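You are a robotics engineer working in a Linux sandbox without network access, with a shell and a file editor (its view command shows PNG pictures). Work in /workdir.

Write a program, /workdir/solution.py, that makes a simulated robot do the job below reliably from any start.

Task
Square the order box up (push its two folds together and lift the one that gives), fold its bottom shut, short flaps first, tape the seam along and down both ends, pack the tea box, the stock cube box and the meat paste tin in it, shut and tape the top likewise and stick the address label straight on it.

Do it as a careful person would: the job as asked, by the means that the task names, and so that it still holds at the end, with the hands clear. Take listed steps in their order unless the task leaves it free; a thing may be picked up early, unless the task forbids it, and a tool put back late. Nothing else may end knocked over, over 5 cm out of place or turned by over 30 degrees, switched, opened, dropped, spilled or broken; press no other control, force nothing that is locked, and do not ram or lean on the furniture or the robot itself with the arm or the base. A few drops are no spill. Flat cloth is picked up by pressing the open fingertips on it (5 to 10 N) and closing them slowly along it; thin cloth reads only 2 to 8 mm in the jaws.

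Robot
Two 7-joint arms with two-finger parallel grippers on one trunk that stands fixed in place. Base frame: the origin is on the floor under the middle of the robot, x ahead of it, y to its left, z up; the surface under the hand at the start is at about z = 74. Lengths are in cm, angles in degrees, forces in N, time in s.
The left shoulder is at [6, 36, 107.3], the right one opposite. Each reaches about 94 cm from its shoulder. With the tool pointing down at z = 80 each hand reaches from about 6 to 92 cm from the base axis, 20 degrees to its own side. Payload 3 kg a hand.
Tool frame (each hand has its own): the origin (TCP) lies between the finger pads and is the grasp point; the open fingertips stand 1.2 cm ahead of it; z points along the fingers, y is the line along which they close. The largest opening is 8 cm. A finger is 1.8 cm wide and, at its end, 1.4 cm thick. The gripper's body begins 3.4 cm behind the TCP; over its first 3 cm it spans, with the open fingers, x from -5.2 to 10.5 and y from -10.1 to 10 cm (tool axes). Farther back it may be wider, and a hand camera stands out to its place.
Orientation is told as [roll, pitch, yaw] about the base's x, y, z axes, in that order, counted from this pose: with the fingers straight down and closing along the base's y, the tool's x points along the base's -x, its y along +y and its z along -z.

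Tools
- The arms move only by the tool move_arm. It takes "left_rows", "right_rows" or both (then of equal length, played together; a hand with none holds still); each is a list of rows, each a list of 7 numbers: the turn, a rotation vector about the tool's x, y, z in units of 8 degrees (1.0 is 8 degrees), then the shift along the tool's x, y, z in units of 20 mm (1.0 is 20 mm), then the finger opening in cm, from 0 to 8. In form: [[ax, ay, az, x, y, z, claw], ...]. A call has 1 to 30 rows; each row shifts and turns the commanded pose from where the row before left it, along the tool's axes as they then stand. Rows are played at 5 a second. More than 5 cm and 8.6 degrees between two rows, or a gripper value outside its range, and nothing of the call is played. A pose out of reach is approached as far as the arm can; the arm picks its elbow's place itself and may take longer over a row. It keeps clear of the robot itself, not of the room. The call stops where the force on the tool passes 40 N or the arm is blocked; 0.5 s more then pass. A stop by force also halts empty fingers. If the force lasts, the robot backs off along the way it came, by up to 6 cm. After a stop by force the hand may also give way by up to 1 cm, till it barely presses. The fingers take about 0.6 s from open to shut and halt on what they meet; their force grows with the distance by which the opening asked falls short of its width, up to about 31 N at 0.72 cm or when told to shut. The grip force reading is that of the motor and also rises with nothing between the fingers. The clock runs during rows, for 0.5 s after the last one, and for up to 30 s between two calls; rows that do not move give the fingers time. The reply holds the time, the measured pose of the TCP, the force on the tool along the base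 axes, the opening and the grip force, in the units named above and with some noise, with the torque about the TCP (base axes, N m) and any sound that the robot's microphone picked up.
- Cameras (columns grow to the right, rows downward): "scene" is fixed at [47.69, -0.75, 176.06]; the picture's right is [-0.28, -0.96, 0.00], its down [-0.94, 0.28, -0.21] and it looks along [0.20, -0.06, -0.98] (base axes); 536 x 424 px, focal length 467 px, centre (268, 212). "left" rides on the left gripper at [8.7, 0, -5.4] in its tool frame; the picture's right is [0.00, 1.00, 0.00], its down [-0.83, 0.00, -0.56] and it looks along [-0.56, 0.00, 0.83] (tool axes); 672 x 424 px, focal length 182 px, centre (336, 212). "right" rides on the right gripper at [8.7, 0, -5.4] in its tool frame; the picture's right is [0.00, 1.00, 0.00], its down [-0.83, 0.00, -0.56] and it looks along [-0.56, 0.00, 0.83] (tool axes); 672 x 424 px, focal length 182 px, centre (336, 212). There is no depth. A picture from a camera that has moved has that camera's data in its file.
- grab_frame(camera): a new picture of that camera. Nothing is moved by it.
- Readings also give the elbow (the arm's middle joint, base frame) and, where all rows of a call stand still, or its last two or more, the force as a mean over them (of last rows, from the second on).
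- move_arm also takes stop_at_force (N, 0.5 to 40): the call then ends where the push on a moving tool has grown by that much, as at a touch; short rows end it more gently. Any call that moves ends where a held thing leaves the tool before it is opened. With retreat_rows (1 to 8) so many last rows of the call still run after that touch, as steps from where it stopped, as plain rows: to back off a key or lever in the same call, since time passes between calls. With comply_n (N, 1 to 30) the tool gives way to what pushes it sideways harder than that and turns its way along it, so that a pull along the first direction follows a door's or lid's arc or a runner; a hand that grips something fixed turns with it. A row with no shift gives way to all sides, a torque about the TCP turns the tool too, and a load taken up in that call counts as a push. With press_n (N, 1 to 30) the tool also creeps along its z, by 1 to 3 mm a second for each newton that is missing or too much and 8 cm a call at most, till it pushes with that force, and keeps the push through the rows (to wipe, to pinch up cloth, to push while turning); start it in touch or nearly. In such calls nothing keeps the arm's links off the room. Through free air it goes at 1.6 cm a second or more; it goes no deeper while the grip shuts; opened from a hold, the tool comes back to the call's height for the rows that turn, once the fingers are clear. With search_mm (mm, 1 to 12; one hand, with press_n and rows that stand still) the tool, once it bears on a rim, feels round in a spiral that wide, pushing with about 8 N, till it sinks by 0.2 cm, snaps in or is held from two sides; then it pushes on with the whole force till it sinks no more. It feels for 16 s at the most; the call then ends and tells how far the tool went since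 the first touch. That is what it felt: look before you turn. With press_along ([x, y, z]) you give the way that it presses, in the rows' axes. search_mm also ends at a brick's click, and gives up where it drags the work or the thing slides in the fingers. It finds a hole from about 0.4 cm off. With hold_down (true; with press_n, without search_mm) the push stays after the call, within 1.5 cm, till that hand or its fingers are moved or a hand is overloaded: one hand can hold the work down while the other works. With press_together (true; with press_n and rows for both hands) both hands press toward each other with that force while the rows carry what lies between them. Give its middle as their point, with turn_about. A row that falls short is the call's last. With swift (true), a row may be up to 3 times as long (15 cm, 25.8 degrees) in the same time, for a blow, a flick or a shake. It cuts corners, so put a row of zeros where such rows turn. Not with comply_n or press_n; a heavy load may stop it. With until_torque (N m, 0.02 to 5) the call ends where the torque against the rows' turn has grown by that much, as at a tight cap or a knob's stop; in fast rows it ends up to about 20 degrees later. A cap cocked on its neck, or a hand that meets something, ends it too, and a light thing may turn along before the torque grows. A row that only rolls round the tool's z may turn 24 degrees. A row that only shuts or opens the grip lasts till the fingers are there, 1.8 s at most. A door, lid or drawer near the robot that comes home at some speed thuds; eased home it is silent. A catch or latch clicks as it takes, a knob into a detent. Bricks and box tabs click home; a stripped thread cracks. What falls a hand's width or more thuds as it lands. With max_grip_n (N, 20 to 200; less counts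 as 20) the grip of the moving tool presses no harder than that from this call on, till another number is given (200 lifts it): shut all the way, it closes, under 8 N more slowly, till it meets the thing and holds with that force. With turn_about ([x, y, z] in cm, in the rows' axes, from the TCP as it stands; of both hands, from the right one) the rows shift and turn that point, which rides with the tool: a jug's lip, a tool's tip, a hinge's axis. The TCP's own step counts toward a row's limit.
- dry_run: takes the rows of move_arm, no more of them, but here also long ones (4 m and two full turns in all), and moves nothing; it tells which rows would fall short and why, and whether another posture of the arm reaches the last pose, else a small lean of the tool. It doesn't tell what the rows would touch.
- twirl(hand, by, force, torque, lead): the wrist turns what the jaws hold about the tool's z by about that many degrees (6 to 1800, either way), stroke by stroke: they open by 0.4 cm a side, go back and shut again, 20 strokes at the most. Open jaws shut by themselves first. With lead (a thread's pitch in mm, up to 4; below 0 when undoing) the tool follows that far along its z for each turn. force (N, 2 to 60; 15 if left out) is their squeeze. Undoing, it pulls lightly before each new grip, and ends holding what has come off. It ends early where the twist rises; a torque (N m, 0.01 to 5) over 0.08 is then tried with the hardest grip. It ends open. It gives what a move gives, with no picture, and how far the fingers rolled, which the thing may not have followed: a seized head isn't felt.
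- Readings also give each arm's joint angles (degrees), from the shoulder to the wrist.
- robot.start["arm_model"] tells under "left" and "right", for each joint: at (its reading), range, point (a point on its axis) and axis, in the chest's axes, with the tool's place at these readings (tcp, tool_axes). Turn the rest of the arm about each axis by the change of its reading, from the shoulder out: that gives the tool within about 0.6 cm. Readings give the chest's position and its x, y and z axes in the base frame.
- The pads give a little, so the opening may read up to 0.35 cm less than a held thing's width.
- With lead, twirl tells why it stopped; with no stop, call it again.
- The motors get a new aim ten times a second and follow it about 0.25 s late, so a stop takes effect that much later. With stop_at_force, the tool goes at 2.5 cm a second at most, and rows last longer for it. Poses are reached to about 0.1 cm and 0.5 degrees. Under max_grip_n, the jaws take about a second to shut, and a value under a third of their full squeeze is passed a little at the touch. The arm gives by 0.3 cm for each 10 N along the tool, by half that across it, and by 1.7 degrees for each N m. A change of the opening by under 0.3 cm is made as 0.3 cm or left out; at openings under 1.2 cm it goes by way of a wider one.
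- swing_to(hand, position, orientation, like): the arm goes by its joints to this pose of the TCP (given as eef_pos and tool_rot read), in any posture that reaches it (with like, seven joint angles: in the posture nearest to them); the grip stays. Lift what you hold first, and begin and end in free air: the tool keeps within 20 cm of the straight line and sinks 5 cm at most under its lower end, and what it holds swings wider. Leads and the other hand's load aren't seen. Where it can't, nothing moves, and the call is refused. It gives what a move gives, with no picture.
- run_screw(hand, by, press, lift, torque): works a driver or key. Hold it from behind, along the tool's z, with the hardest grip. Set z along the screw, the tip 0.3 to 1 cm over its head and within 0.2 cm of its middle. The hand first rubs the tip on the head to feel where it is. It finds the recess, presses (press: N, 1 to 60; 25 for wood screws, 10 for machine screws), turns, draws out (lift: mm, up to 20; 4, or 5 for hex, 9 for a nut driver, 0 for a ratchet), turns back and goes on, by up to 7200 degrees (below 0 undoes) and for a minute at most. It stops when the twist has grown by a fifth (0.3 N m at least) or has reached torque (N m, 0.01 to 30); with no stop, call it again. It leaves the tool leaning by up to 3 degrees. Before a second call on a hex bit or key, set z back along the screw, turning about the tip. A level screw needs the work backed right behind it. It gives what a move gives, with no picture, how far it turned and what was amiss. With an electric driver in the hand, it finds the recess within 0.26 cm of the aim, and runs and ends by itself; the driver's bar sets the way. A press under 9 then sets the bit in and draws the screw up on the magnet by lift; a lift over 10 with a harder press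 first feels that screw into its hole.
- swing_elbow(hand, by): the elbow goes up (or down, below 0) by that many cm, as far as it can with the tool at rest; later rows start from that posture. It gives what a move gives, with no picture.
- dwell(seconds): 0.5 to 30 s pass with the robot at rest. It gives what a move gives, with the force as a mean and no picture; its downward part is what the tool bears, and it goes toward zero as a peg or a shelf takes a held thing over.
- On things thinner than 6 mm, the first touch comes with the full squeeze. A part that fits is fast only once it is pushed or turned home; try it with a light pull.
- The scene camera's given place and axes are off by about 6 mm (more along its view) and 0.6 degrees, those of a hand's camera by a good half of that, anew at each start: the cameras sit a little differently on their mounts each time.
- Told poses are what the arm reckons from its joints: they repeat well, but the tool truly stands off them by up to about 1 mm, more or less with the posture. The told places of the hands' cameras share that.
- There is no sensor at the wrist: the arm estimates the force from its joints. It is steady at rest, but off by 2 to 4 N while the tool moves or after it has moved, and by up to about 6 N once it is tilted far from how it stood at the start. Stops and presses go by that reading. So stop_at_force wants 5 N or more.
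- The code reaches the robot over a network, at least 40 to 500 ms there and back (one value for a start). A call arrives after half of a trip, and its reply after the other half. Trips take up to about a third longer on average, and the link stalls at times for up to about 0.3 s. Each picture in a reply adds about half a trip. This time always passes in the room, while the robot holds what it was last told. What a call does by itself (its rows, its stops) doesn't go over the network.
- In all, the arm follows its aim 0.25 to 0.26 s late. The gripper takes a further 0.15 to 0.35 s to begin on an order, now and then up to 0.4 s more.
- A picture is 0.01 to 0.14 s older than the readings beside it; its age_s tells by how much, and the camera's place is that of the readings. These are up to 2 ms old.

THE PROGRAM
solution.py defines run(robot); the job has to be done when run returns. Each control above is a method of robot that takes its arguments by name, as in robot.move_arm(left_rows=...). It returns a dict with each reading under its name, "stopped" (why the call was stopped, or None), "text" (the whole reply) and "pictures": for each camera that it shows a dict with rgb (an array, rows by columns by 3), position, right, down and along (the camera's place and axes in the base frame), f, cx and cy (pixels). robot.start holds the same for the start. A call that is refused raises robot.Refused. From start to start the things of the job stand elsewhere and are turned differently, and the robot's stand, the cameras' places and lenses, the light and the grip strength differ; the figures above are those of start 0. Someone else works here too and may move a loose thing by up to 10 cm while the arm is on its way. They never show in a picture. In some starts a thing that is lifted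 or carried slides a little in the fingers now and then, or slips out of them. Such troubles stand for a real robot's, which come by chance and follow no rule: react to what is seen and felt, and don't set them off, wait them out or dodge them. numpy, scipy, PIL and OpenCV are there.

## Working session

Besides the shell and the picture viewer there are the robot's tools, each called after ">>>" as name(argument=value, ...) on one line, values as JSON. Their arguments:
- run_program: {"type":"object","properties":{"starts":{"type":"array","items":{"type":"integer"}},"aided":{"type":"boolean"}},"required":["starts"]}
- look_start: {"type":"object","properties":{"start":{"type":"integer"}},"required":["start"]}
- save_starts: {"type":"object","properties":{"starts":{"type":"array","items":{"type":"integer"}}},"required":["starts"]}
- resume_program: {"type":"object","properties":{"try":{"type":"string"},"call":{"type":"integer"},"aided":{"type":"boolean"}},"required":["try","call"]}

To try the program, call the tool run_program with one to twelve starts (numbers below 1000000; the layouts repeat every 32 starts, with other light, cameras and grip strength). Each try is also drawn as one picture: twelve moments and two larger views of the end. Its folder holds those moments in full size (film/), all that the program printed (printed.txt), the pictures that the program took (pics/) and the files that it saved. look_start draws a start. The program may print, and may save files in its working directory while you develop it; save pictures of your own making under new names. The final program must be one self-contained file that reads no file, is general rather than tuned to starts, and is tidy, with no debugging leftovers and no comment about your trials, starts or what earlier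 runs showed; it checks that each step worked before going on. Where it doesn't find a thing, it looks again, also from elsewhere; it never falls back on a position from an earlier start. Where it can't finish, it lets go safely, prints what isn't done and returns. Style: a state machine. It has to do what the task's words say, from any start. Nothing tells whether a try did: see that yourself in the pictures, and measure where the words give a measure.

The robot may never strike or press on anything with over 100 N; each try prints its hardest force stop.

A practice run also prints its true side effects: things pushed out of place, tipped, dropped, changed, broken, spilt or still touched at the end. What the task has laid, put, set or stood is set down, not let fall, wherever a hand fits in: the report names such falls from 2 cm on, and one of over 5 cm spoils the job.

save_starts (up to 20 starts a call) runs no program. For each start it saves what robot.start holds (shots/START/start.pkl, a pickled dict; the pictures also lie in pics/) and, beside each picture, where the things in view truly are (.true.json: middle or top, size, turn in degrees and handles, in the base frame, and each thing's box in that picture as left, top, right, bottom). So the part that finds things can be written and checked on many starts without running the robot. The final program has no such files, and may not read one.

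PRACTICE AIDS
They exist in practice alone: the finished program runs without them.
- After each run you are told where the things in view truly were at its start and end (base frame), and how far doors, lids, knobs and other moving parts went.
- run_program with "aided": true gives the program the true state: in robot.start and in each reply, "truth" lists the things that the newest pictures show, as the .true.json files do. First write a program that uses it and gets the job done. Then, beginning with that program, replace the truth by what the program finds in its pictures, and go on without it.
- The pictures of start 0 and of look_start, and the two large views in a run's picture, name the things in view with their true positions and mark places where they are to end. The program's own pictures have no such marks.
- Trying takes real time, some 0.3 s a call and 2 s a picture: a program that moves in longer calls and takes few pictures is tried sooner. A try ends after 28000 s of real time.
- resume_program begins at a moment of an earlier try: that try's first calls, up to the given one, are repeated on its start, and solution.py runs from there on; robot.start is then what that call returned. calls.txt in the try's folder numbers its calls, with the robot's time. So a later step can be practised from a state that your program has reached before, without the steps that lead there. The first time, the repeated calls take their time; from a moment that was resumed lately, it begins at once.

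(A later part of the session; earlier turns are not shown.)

```bash
cd /workdir; grep -v "things\|BOX" runs/135_start251/log.txt | sed 's/ q\[[^]]*\]//g' | awk '/^== tidy_gun/{n++} n>=1' | grep -v "l\[4[49].*r\[4[4589]\|l\[5[56].*r\[5[56]" | cut -c1-170 | grep -v "THING.*None" | head -70
```

```text
== tidy_gun call 157 t899
167 t911 l[48.9,13.3,39.1] F[0,-1,1] w8.00[0.1,-20.2,-0.1] r[48.9,-30.6,39.1] F[-2,-1,1] w8.00[0.1,-20.2,0.1]  
   THING p74 tape gun [89.2,-14.5,94.5,1.0] [0.55,0.32][0.85,0.54] err[-9.8,-1.7,37.5] ([83.5, -26.4, 78.9], -123.0, 90)
185 t944 l[48.9,13.4,39.0] F[-2,-1,1] w8.00[0.2,-20.2,0.0] r[48.9,-30.6,39.1] F[-1,-1,-1] w8.00[-0.1,-20.0,0.3]  
   THING p86 tape gun [89.2,-14.5,94.0,1.0] [0.54,0.34][0.81,0.54] err[-9.8,-1.7,37.0] ([83.5, -26.4, 78.9], -123.0, 90)
194 t974 r[42.0,-57.9,40.0] F[-2,0,0] w8.00[0.0,-0.1,0.1]  
195 t976 l[53.8,-6.7,22.0] F[-1,0,2] w8.00[0.2,-12.1,-13.3]  
196 t979 l[53.9,-6.7,11.8] F[-2,0,3] w7.99[0.0,-12.1,-13.3]  
197 t979 l[53.9,-6.7,11.8] F[-3,2,8] w7.99[0.0,-12.2,-13.3]  
198 t980 l[53.9,-6.7,11.8] F[-4,3,12] w7.99[0.0,-12.2,-13.3]  
199 t981 l[53.9,-6.7,11.8] F[-6,5,19] w7.99[0.0,-12.3,-13.3]  
200 t982 l[53.9,-6.7,11.8] F[-6,6,22] w7.99[0.0,-12.3,-13.3]  
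201 t987 l[53.9,4.8,11.8] F[0,-9,23] w7.95[-0.2,-12.7,7.3]  
202 t989 l[53.9,5.3,24.5] F[-1,-3,1] w8.00[-0.1,-12.3,7.7]  
SETBACK the tape gun did not lie where the right hand could take it
203 t990 l[53.9,5.3,24.5] F[-1,-3,2] w8.00[-0.1,-12.3,7.7]  
204 t992 r[41.9,-58.0,40.0] F[-1,0,0] w8.00[0.0,-0.1,0.1]  
205 t992 l[53.8,5.2,25.7] F[-1,-1,1] w8.00[-0.1,-12.3,7.7] r[41.9,-58.0,40.0] F[-1,0,0] w8.00[0.0,-0.1,0.1]  
== tidy_gun call 205 t992
   THING p88 tape gun [89.5,-14.2,92.6,1.0] [0.62,0.38][0.85,0.61] err[-10.2,-1.6,35.6] ([83.5, -26.4, 78.9], -123.0, 90)
209 t999 l[41.8,58.0,40.2] F[0,0,1] w8.00[0.0,-0.3,0.1]  
210 t1003 r[82.9,-10.8,26.7] F[-2,-1,-1] w8.00[-29.8,-0.1,108.3]  
211 swing right [6, 39, 15, 83, -17, 30, -81]
212 t1007 r[85.7,-9.6,9.6] F[-1,-1,0] w8.00[-30.1,0.1,108.3]  
213 t1011 r[85.7,-9.6,4.2] F[-1,-2,1] w8.00[-30.1,0.1,108.3]  
214 t1016 r[75.9,-18.6,3.8] F[5,12,15] w7.79[-30.7,-0.6,108.0]  
215 t1018 r[75.8,-19.2,22.5] F[-1,-1,-1] w8.00[-29.9,0.0,108.1]  
SETBACK the tape gun did not lie where the right hand could take it
216 t1019 l[42.0,58.0,40.2] F[-1,0,1] w8.00[0.2,-0.3,0.1]  
217 t1020 r[75.8,-19.2,22.5] F[-1,-1,0] w8.00[-30.1,0.0,108.2]  
218 t1021 l[42.0,58.0,40.2] F[-1,-1,3] w8.00[0.2,-0.3,0.1] r[75.7,-19.2,25.7] F[-2,-2,0] w8.00[-30.1,0.0,108.2]  
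== tidy_gun call 218 t1021
   THING p90 tape gun [89.4,-14.5,92.8,1.0] [0.65,0.4][0.89,0.62] err[-10.3,-1.5,34.8] ([83.5, -26.7, 78.9], -122.0, 90)
   THING p92 tape gun [89.4,-14.5,92.7,1.0] [0.65,0.41][0.8,0.57] err[-10.2,-1.6,34.7] ([83.5, -26.7, 78.9], -122.0, 90)
225 t1031 l[42.1,57.9,39.8] F[1,-1,0] w8.00[-0.6,0.1,-0.5]  
226 t1035 r[82.7,-10.9,26.6] F[0,-1,-1] w8.00[-30.1,-0.2,108.1]  
227 swing right [6, 38, 14, 84, -15, 29, -81]
228 t1038 r[85.6,-10.1,9.6] F[-2,0,0] w8.00[-29.8,0.3,108.0]  
229 t1042 r[85.6,-10.1,4.3] F[-1,0,0] w8.00[-29.9,0.3,108.0]  
230 t1048 r[75.8,-19.5,3.8] F[3,12,12] w7.82[-30.3,-0.3,107.8]  
231 t1049 r[75.6,-19.9,22.6] F[-1,-1,0] w8.00[-29.7,0.3,108.0]  
SETBACK the tape gun did not lie where the right hand could take it
232 t1050 l[42.1,57.9,39.8] F[-1,0,0] w8.00[-0.6,0.1,-0.5]  
233 t1051 r[75.6,-20.0,22.6] F[-1,-1,0] w8.00[-29.8,0.3,108.0]  
234 t1052 l[42.1,57.9,39.8] F[-1,-1,0] w8.00[-0.6,0.1,-0.5] r[75.6,-20.0,25.7] F[-2,-1,1] w8.00[-29.8,0.3,108.0]  
== tidy_gun call 234 t1052
   THING p94 tape gun [89.4,-14.9,93.3,1.0] [0.65,0.42][0.86,0.65] err[-10.3,-1.6,35.3] ([83.5, -27.2, 78.9], -122.0, 90)
   THING p96 tape gun [89.3,-14.9,93.2,1.0] [0.61,0.4][0.82,0.66] err[-10.2,-1.7,35.2] ([83.5, -27.2, 78.9], -122.0, 90)
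241 t1062 l[42.1,58.0,40.0] F[-1,-2,1] w8.00[0.1,0.1,-0.3]  
242 t1064 r[83.0,-12.6,26.4] F[-1,-1,0] w8.00[29.8,0.0,-57.4]  
243 swing right [3, 39, 16, 84, -2, 30, 72]
244 t1067 r[86.0,-11.7,9.7] F[0,-1,-1] w8.00[29.8,0.0,-56.9]  
245 t1071 r[86.0,-11.7,4.3] F[-2,-1,0] w8.00[29.8,0.0,-56.9]  
246 t1076 r[76.5,-19.2,3.8] F[6,10,12] w7.78[30.4,0.0,-57.0]  
247 t1078 r[76.2,-19.6,22.7] F[0,-1,-2] w8.00[29.8,0.1,-57.0]  
SETBACK the tape gun did not lie where the right hand could take it
248 t1079 l[42.1,58.0,40.0] F[-1,-3,0] w8.00[0.2,0.1,-0.3]  
249 t1080 r[76.2,-19.6,22.7] F[-1,0,-1] w8.00[29.9,0.1,-57.0]  
250 t1080 l[42.1,58.0,40.0] F[0,-3,0] w8.00[0.2,0.1,-0.3] r[76.2,-19.6,25.6] F[0,0,0] w8.00[29.9,0.1,-57.1]  
== tidy_gun call 250 t1080
   THING p98 tape gun [89.4,-14.9,92.6,1.0] [0.64,0.42][0.89,0.61] err[-10.3,-1.6,34.6] ([83.5, -27.2, 78.9], -122.0, 90)
   THING p100 tape gun [89.2,-14.8,94.1,1.0] [0.63,0.42][0.82,0.62] err[-10.3,-1.8,36.1] ([83.5, -27.2, 78.9], -122.0, 90)
257 t1090 l[41.9,58.1,39.9] F[-2,-2,1] w8.00[-0.3,-0.1,0.2]  
258 t1092 r[83.0,-12.3,26.7] F[-1,-1,-1] w8.00[30.0,0.2,-56.8]  
259 swing right [7, 38, 12, 84, 4, 30, 68]
260 t1095 r[85.8,-11.5,9.6] F[-1,0,-2] w8.00[30.1,0.2,-56.7]  
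261 t1099 r[85.8,-11.5,4.3] F[0,0,-1] w8.00[30.1,0.2,-56.7]  
262 t1104 r[76.2,-18.9,3.8] F[6,8,11] w7.80[30.8,0.0,-57.3]  
263 t1106 r[76.0,-19.3,22.7] F[-2,-1,0] w8.00[29.9,0.1,-56.9]  
SETBACK the tape gun did not lie where the right hand could take it
```

```bash
cd /workdir; ls; ls runs | tail -20; wc -l src/*.py v/fallback_132.py
```

```text
c_job_old.py
cal.py
cal2.py
chk.py
chk2.py
col.py
crop.py
data.py
drops.py
e.py
e0.py
e251.py
e_square.py
ed.py
edges.json
ev.py
ev1.py
ev2.py
ev3.py
ev4.py
ev5.py
eve.py
evt.py
far.py
fin.py
goods.py
ib2.py
inbox.py
inhand.py
k1.py
k2.py
k3.py
k4.py
k5.py
k6.py
k7.py
k8.py
kin.py
lay.py
lg.sh
lib0.py
lib1.py
mc.py
mg.py
mg2.py
mk.py
mont.py
nw.py
nw2.py
pics
pl.sh
pos.py
pu.py
pu2.py
qq.py
rect.py
rf.py
runs
rv.py
shots
solution.py
src
st1.py
st3.py
st4.py
start0
t.py
t1.py
t2.py
tab.py
tab2.py
tgun.py
tp.py
v
ver.py
ver2.py
vis.py
wall.py
zoom.py
129_start245
129_start246
129_start247
130_start246
131_start238
132_start248
132_start249
132_start250
132_start251
132_start252
132_start253
132_start254
132_start255
132_start256
132_start257
132_start258
132_start259
133_start251
134_start251
135_start251
   278 src/a_base.py
     8 src/b_stub.py
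   434 src/b_vision.py
  1312 src/c_job.py
   174 src/d_dev.py
  1990 v/fallback_132.py
  4196 total
```

```bash
cd /workdir; cat mk.py
```

```text
import sys,argparse,base64,glob,os
p=argparse.ArgumentParser(); p.add_argument('-r',nargs=2); p.add_argument('--stop',default=''); p.add_argument('--final',action='store_true'); p.add_argument('--see',action='store_true'); p.add_argument('--go',action='store_true'); p.add_argument('-j',action='store_true'); p.add_argument('-e')
a=p.parse_args(); S='/workdir/src/'
vis='b_vision.py' if os.path.exists(S+'b_vision.py') else 'b_stub.py'
s=''.join(open(S+f).read() for f in ('a_base.py',vis,'c_job.py'))
if not a.final:
    R=''
    if a.r:
        d="/workdir/runs/"+a.r[0]; R=base64.b64encode(open(f'{d}/state_{a.r[1]}.pkl','rb').read()).decode(); print(d,a.r[1])
    s+=f"\nRESUME={R!r}; STOP={a.stop.split(',')!r}; TRUE={not a.see}; HALT={not a.go}; JOINTS={a.j}\n"+open(S+'d_dev.py').read()
    if a.e: s+=open(a.e).read()
open('/workdir/solution.py','w').write(s); compile(s,'solution.py','exec')
```

```bash
cd /workdir; cp v/fallback_132.py solution.py; cat fin.py; echo ------; cat ver.py; echo ------; cat ver2.py; python fin.py 132
```

```text
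# montage of the end states: last film frame of each run
import sys,glob
from PIL import Image,ImageDraw
runs=sorted(glob.glob(f'/workdir/runs/{sys.argv[1]}_*')); W,H=400,316
out=Image.new('RGB',(W*4,H*((len(runs)+3)//4)))
for i,r in enumerate(runs):
    im=Image.open(sorted(glob.glob(r+'/film/*.png'))[-1]).convert('RGB').resize((W,H),Image.LANCZOS); ImageDraw.Draw(im).text((4,4),r.split('start')[-1],fill=(255,255,0)); out.paste(im,(W*(i%4),H*(i//4)))
out.save('/workdir/v/a.png')
------
# per run: bottom tape (near end view), last in-box view, top tape (near end view), final view -- crops from the program's pictures
import sys,glob,json,numpy as np
from PIL import Image,ImageDraw
runs=sorted(glob.glob(f'/workdir/runs/{sys.argv[1]}_*'))
if len(sys.argv)>2: runs=[r for r in runs if r.split('start')[-1] in sys.argv[2:]]
W,H=200,150; rows=[]
for r in runs:
    fs=[f for f in sorted(glob.glob(r+'/pics/*.png')) if '/000_' not in f]; J=[json.load(open(f[:-4]+'.json')) for f in fs]
    P=np.array([j['position'] for j in J]); A=np.array([j['along'] for j in J]); left=np.array([f.endswith('left.png') for f in fs])
    near=[i for i in range(len(fs)) if left[i] and P[i,0]<36 and P[i,2]<108 and i>14]
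    bot=[i for i in near if P[i,2]>100]; top=[i for i in near if P[i,2]<=100]
    inb=[i for i in range(14,len(fs)) if left[i] and abs(P[i,2]-106.4)<.3 and A[i,1]<-.3 and P[i,1]<12]
    tiles=[]
    for idx,boxc in ((bot,(200,140,440,320)),(inb,(216,40,456,220)),(top,(200,140,440,320)),([len(fs)-1],(300,30,540,210))):
        t=Image.open(fs[idx[-1]]).convert('RGB').crop(boxc).rotate(180).resize((W,H),Image.LANCZOS) if idx else Image.new('RGB',(W,H))
        tiles.append(np.array(t))
    row=Image.fromarray(np.hstack(tiles)); ImageDraw.Draw(row).text((2,2),r.split('start')[-1],fill=(255,255,0)); rows.append(np.array(row))
if len(rows)%2: rows.append(rows[0]*0)
Image.fromarray(np.vstack([np.hstack(rows[i:i+2]) for i in range(0,len(rows),2)])).save('/workdir/v/a.png')
------
# per run: bottom tape (near end view), last in-box view, top tape (near end view), final view -- crops from the program's pictures
import sys,glob,json,numpy as np
from PIL import Image,ImageDraw
runs=sorted(glob.glob(f'/workdir/runs/{sys.argv[1]}_*'))
if len(sys.argv)>2: runs=[r for r in runs if r.split('start')[-1] in sys.argv[2:]]
W,H=200,150; rows=[]
for r in runs:
    fs=[f for f in sorted(glob.glob(r+'/pics/*.png')) if '/000_' not in f]; J=[json.load(open(f[:-4]+'.json')) for f in fs]
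    P=np.array([j['position'] for j in J]); A=np.array([j['along'] for j in J]); left=np.array([f.endswith('left.png') for f in fs])
    near=[i for i in range(len(fs)) if left[i] and P[i,0]<36 and P[i,2]<108 and i>14]
    bot=[i for i in near if P[i,2]>100]; top=[i for i in near if P[i,2]<=100]
    inb=[i for i in range(14,len(fs)) if left[i] and abs(P[i,2]-106.4)<.3 and A[i,1]<-.3 and P[i,1]<12]
    tiles=[]
    for idx,boxc in ((bot,(200,140,440,320)),(top,(200,140,440,320))):
        t=Image.open(fs[idx[-1]]).convert('RGB').crop(boxc).rotate(180).resize((W,H),Image.LANCZOS) if idx else Image.new('RGB',(W,H))
        tiles.append(np.array(t))
    row=Image.fromarray(np.hstack(tiles)); ImageDraw.Draw(row).text((2,2),r.split('start')[-1],fill=(255,255,0)); rows.append(np.array(row))
rows+=[rows[0]*0]*(-len(rows)%4)
Image.fromarray(np.vstack([np.hstack(rows[i:i+4]) for i in range(0,len(rows),4)])).save('/workdir/v/a.png')
```

View /workdir/v/a.png

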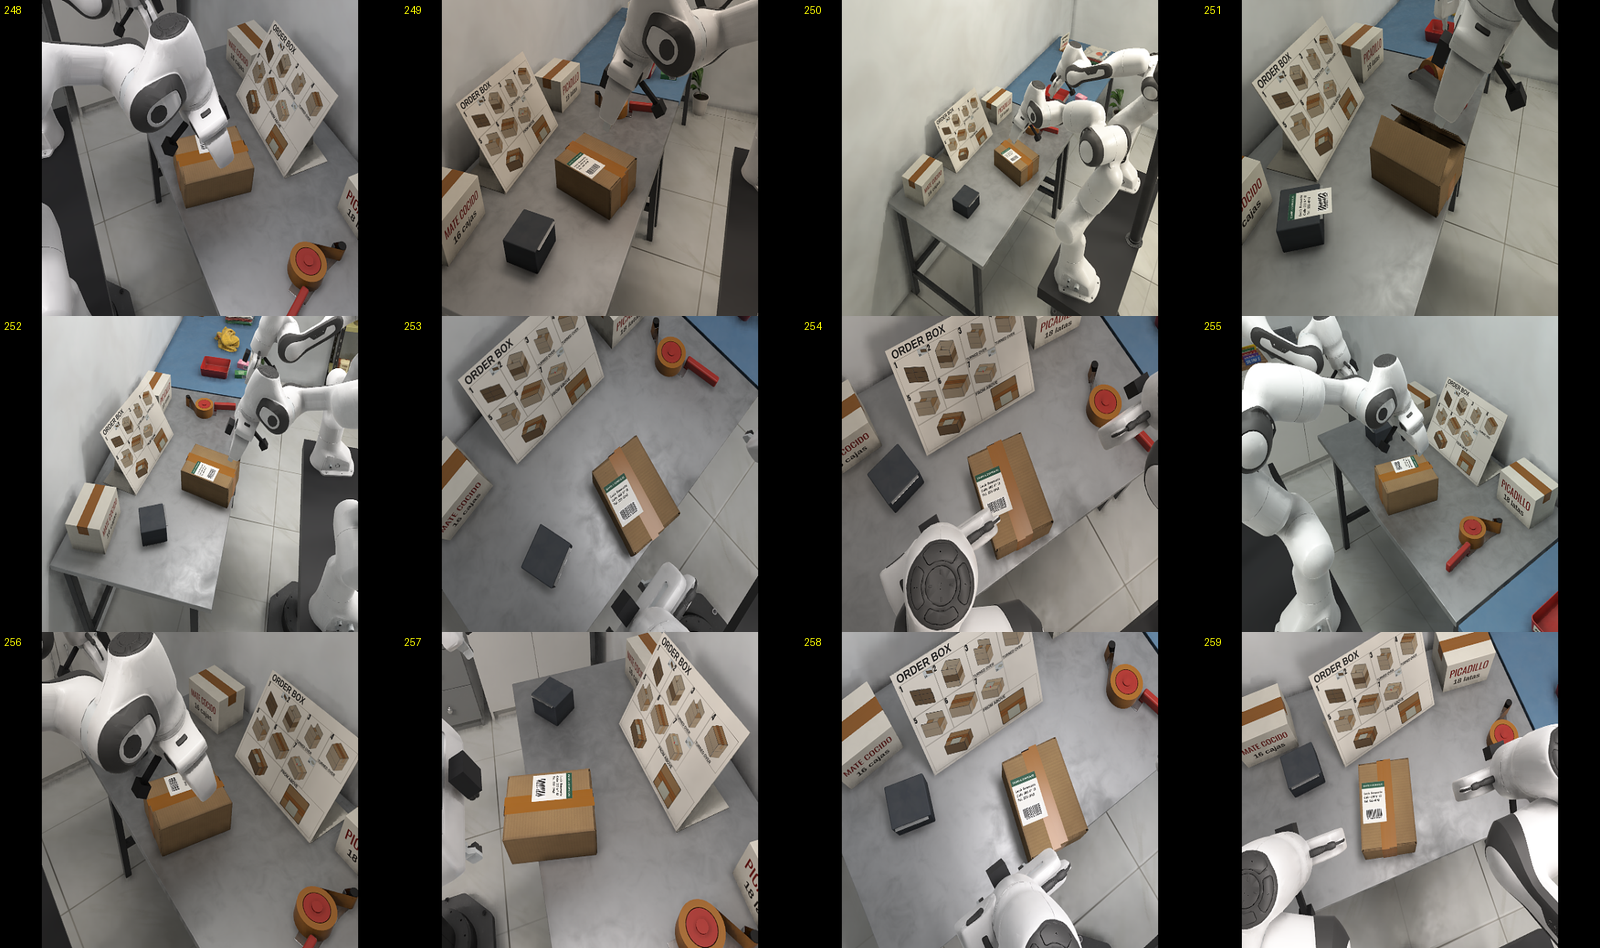

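```bash
cd /workdir; python ver.py 132
```

```text
(no output)
```

View /workdir/v/a.png

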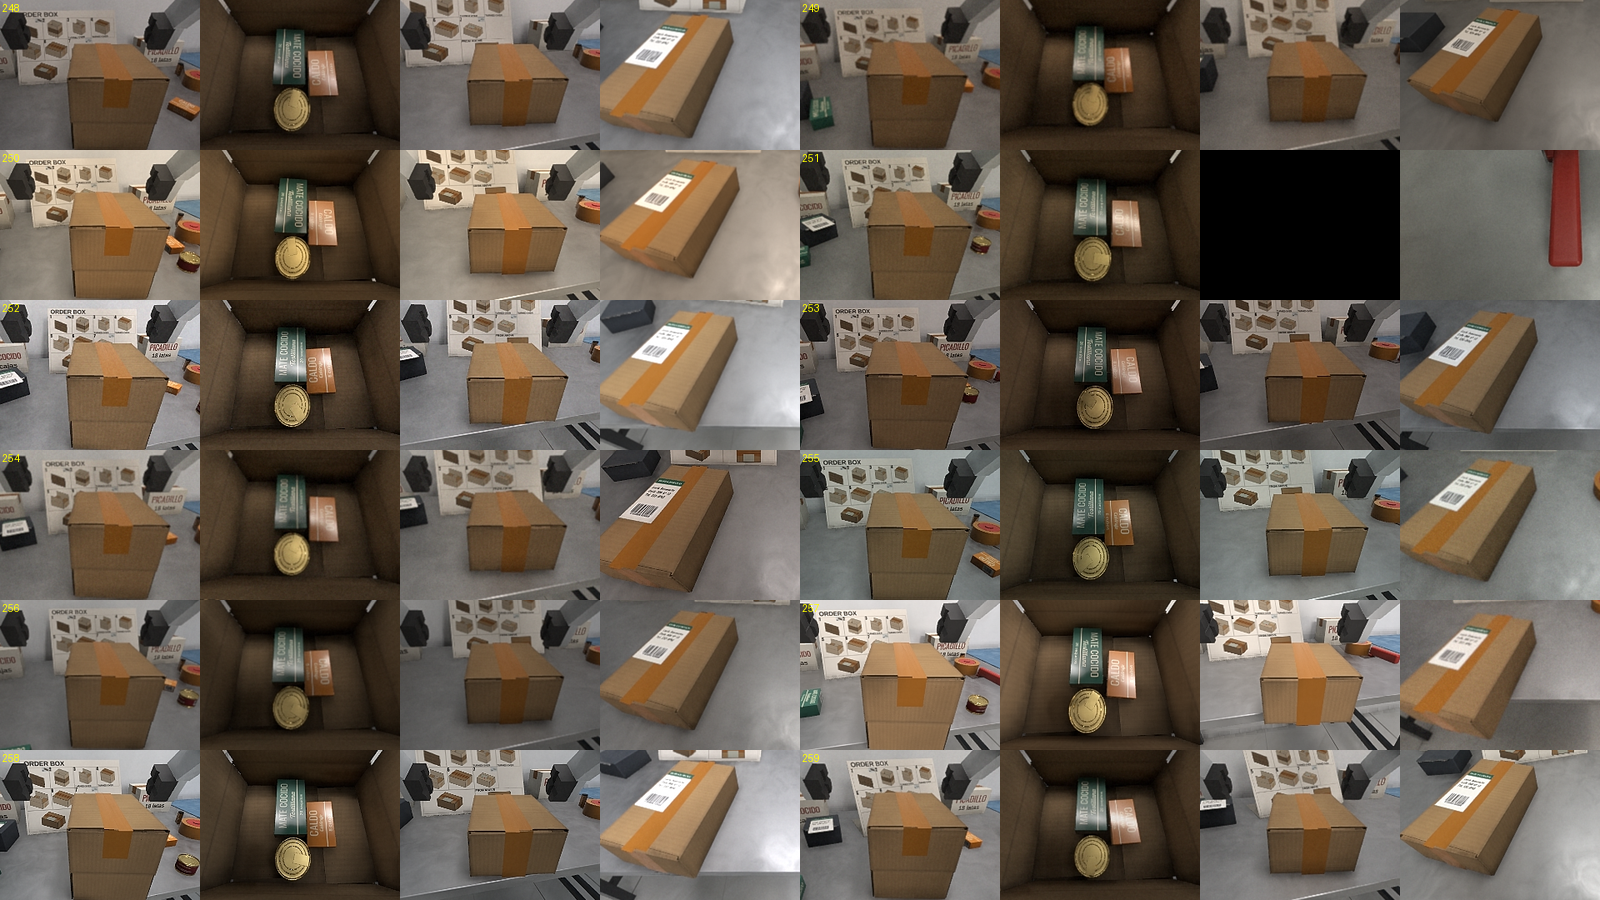

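```bash
cd /workdir; cat src/a_base.py
```

```text
"""Erect, fill, tape and label the order box with two arms.

The job is a state machine (class Job). Each state looks with the hand cameras,
acts, checks the result and names the next state.

A pose is a pair (position, axes): the TCP in the base frame and a matrix whose
columns are the tool's x, y and z. Lengths are in cm, angles in degrees.
"""
from collections import Counter
from contextlib import suppress
from dataclasses import dataclass, replace
from functools import partial
from itertools import combinations, islice, product, takewhile

import cv2
import numpy as np
from numpy.lib.stride_tricks import sliding_window_view
from scipy.ndimage import map_coordinates
from scipy.optimize import least_squares
from scipy.spatial.transform import Rotation

X, Y, Z = np.eye(3)
TABLE = 74.0
SIDE = {'left': 1, 'right': -1}
SHOULDER = {hand: np.array([6.0, 36.0 * side, 107.3]) for hand, side in SIDE.items()}
TOOL_DOWN = np.diag([-1.0, 1.0, -1.0])
FINGER_WIDTH = 1.8
PLAIN_POSTURE = [0, -22, 10, 138, 0, 45, 15]

# The order box.
LENGTH, WIDTH, WALL, FLAP, BOARD = 24.0, 17.0, 10.1, 8.5, 0.35
HALF_LENGTH, HALF_WIDTH = LENGTH / 2 + BOARD, WIDTH / 2 + BOARD
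TUBE = WALL + 2 * FLAP

# The tape gun: its roller in the tool frame of the hand that holds it.
ROLLER, ROLLER_RADIUS = np.array([-17.25, -3.3, 0.0]), 1.25
HANDLE_WIDTH, HANDLE_HEIGHT = 2.2, 2.9
TAIL = 6.1  # how far down each end of the box the roller goes
PLATE_OVERHANG = 2.4  # when the gun lies on its other side, its plate covers that much more of the handle


class Setback(Exception):
    """A step has not worked. The job goes on from the state back_to, or else tries the same one again."""

    def __init__(self, trouble, back_to=None):
        super().__init__(trouble)
        self.back_to = back_to


def check(condition, trouble, back_to=None):
    if not condition:
        raise Setback(trouble, back_to)


# ---------------------------------------------------------------- geometry

def sind(angle):
    return np.sin(np.radians(angle))


def cosd(angle):
    return np.cos(np.radians(angle))


def unit(vector):
    return np.asarray(vector, float) / np.linalg.norm(vector)


def heading(angle):
    return np.array([cosd(angle), sind(angle), 0.0])


def bearing(vector):
    return np.degrees(np.arctan2(vector[1], vector[0]))


def wrap(angle, period=360):
    return (angle + period / 2) % period - period / 2


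def rot(axis, angle):
    return Rotation.from_rotvec(unit(axis) * np.radians(angle)).as_matrix()


def axes(z, x):
    """Tool axes with the fingers along z and the camera's side toward x."""
    z = unit(z)
    x = unit(x - z * (x @ z))
    return np.column_stack([x, np.cross(z, x), z])


def placing(tool_point, point, tool_axes):
    """The pose that brings a point of the tool to a point of the room."""
    return point - tool_axes @ np.asarray(tool_point, float), tool_axes


def shifted(pose, shift):
    return pose[0] + shift, pose[1]


def turn_between(start, end):
    return Rotation.from_matrix(start.T @ end).as_rotvec()


def roll_pitch_yaw(turn):
    yaw = bearing(turn[:, 0])
    rest = rot(Z, -yaw) @ turn
    return [float(angle) for angle in (-bearing(rest[1, 1:]), -bearing(rest[::2, 0]), yaw)]


@dataclass
class Spot:
    """A place on the table with a direction."""
    x: float
    y: float
    yaw: float
    fallen: bool = False  # what is there lies on another side than it should
    pitch: int = 0        # if it is the tape gun standing on edge: how far it has tipped nose first over its roll

    @property
    def centre(self):
        return np.array([self.x, self.y, TABLE])

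    @property
    def along(self):
        return heading(self.yaw)

    @property
    def across(self):
        return heading(self.yaw + 90)

    def point(self, along=0.0, across=0.0, up=0.0):
        return self.centre + along * self.along + across * self.across + up * Z

    def moved(self, along=0.0, across=0.0):
        return Spot(*self.point(along, across)[:2], self.yaw)

    def toward(self, other, share):
        return Spot(*np.array([1 - share, share]) @ [(spot.x, spot.y, spot.yaw) for spot in (self, other)])

    def distance(self, other):
        return np.hypot(self.x - other.x, self.y - other.y)


# ------------------------------------------------------------------ motion

class Arms:
    """Turns paths of poses into rows and keeps the latest readings."""

    def __init__(self, robot):
        self.robot = robot
        self.reading = robot.start
        self.claw = {hand: 8.0 for hand in SIDE}
        self.aim = {hand: self.pose(hand) for hand in SIDE}
        self.heard = ''

    def pose(self, hand):
        turn = Rotation.from_euler('xyz', self.reading[hand + '_tool_rot'], degrees=True)
        return np.array(self.reading[hand + '_eef_pos'], float), turn.as_matrix() @ TOOL_DOWN

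    def force(self, hand):
        return np.array(self.reading[hand + '_wrist_force'], float)

    def squeeze(self, leftward):
        """How hard the two hands push toward each other."""
        return (self.force('left') - self.force('right')) @ leftward / 2

    def width(self, hand):
        return self.reading[hand + '_width']

    def grip_force(self, hand):
        return self.reading[hand + '_grasp_force']

    def sync(self, *hands):
        for hand in hands:
            self.aim[hand] = self.pose(hand)

    def rows(self, hand, poses):
        rows, (position, tool_axes) = [], self.aim[hand]
        for next_position, next_axes in poses:
            turn = np.degrees(turn_between(tool_axes, next_axes)) / 8
            shift = tool_axes.T @ (next_position - position) / 2
            rows.append([*turn.tolist(), *shift.tolist(), float(self.claw[hand])])
            position, tool_axes = next_position, next_axes
        return rows

    def subdivide(self, path, step, turn, pivot):
        """One pose a row for each hand. The tool's point pivot goes in straight lines."""
        fine = {hand: [] for hand in path[0]}
        last = self.aim
        for poses in path:
            starts = {hand: last[hand][0] + last[hand][1] @ pivot for hand in fine}
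            shifts = {hand: poses[hand][0] + poses[hand][1] @ pivot - starts[hand] for hand in fine}
            turns = {hand: turn_between(last[hand][1], poses[hand][1]) for hand in fine}
            count = int(np.ceil(max(max(np.linalg.norm(shifts[hand]) / step,
                                        np.degrees(np.linalg.norm(turns[hand])) / turn, 0.5)
                                    for hand in fine) - 1e-6))
            for hand, k in product(fine, np.arange(1, count + 1) / count):
                tool_axes = last[hand][1] @ Rotation.from_rotvec(k * turns[hand]).as_matrix()
                fine[hand].append(placing(pivot, starts[hand] + k * shifts[hand], tool_axes))
            last = poses
        return fine

    def move(self, path, step=4.5, turn=8.0, claw=None, pivot=np.zeros(3), **options):
        """Play a list of {hand: pose}, at most step cm and turn degrees a row. False if stopped."""
        fine = self.subdivide(path, step, turn, pivot)
        if claw is not None:
            self.claw.update(dict.fromkeys(fine, claw))
        self.heard = ''
        for first in range(0, len(next(iter(fine.values()))), 30):
            part = {hand: poses[first:first + 30] for hand, poses in fine.items()}
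            rows = {hand + '_rows': self.rows(hand, poses) for hand, poses in part.items()}
            self.reading = self.robot.move_arm(**rows, **options)
            self.heard += ' '.join(line for line in self.reading['text'].splitlines() if line.startswith('heard'))
            self.aim = {**self.aim, **{hand: poses[-1] for hand, poses in part.items()}}
            short = any(np.linalg.norm(self.pose(hand)[0] - self.aim[hand][0]) > 2.0 for hand in part)
            if self.reading['stopped'] or short:
                self.sync(*part)
                return False
        return True

    def go(self, hand, *poses, **options):
        return self.move([{hand: pose} for pose in poses], **options)

    def shift(self, shifts, **options):
        return self.move([{hand: shifted(self.aim[hand], by) for hand, by in shifts.items()}], **options)

    def travel(self, path, **options):
        """A move through free air, which has to arrive."""
        self.sync(*path[0])
        check(self.move(path, **options), self.reading['stopped'] or 'an arm did not reach its place')
        if any(self.lags(hand) for hand in path[0]):
            self.sync(*path[0])
            self.move(path[-1:])

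    def lags(self, hand):
        (position, tool_axes), aim = self.pose(hand), self.aim[hand]
        return np.linalg.norm(position - aim[0]) > 0.25 or np.linalg.norm(turn_between(tool_axes, aim[1])) > 0.015

    def swing(self, hand, pose):
        """Go to a pose by the joints, into the plain posture."""
        self.reading = self.robot.swing_to(hand=hand, position=pose[0].tolist(),
                                           orientation=roll_pitch_yaw(pose[1] @ TOOL_DOWN), like=PLAIN_POSTURE)
        self.sync(hand)

    def cruise(self, path, **options):
        """A move high above the work. An arm that has wound itself up on the way swings on to the last pose."""
        self.sync(*path[0])
        self.move(path, **options)
        check(not self.reading['stopped'], self.reading['stopped'])
        for hand, pose in path[-1].items():
            if np.linalg.norm(self.pose(hand)[0] - pose[0]) > 2:
                self.swing(hand, pose)
            elif np.abs(self.reading[hand + '_joint angles'][0:5:2]).max() > 75:
                with suppress(self.robot.Refused):
                    self.swing(hand, pose)

    def raise_elbow(self, hand):
        """Stand the forearm up over the wrist, where it keeps off what is beside the hand."""
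        self.reading = self.robot.swing_elbow(hand=hand, by=20)

    def grip(self, hand, opening, **options):
        self.go(hand, self.aim[hand], self.aim[hand], claw=opening, **options)
        return self.width(hand)

    def pressing(self, hand, direction, force, unloaded):
        """The options for a move that presses that way with so much more force than unloaded."""
        return {'press_n': float(np.clip(force - unloaded @ direction, 1, 30)),
                'press_along': (self.aim[hand][1].T @ direction).tolist()}

    def bear_down(self, hand, force, unloaded):
        """From a touch, or nearly, press down with so much more force than unloaded. False if nothing bears it."""
        for _ in range(10):
            missing = force - (self.force(hand) - unloaded)[2]
            if missing < 2:
                return True
            self.shift({hand: -np.clip(missing / 40, 0.08, 0.3) * Z})
        return False
```

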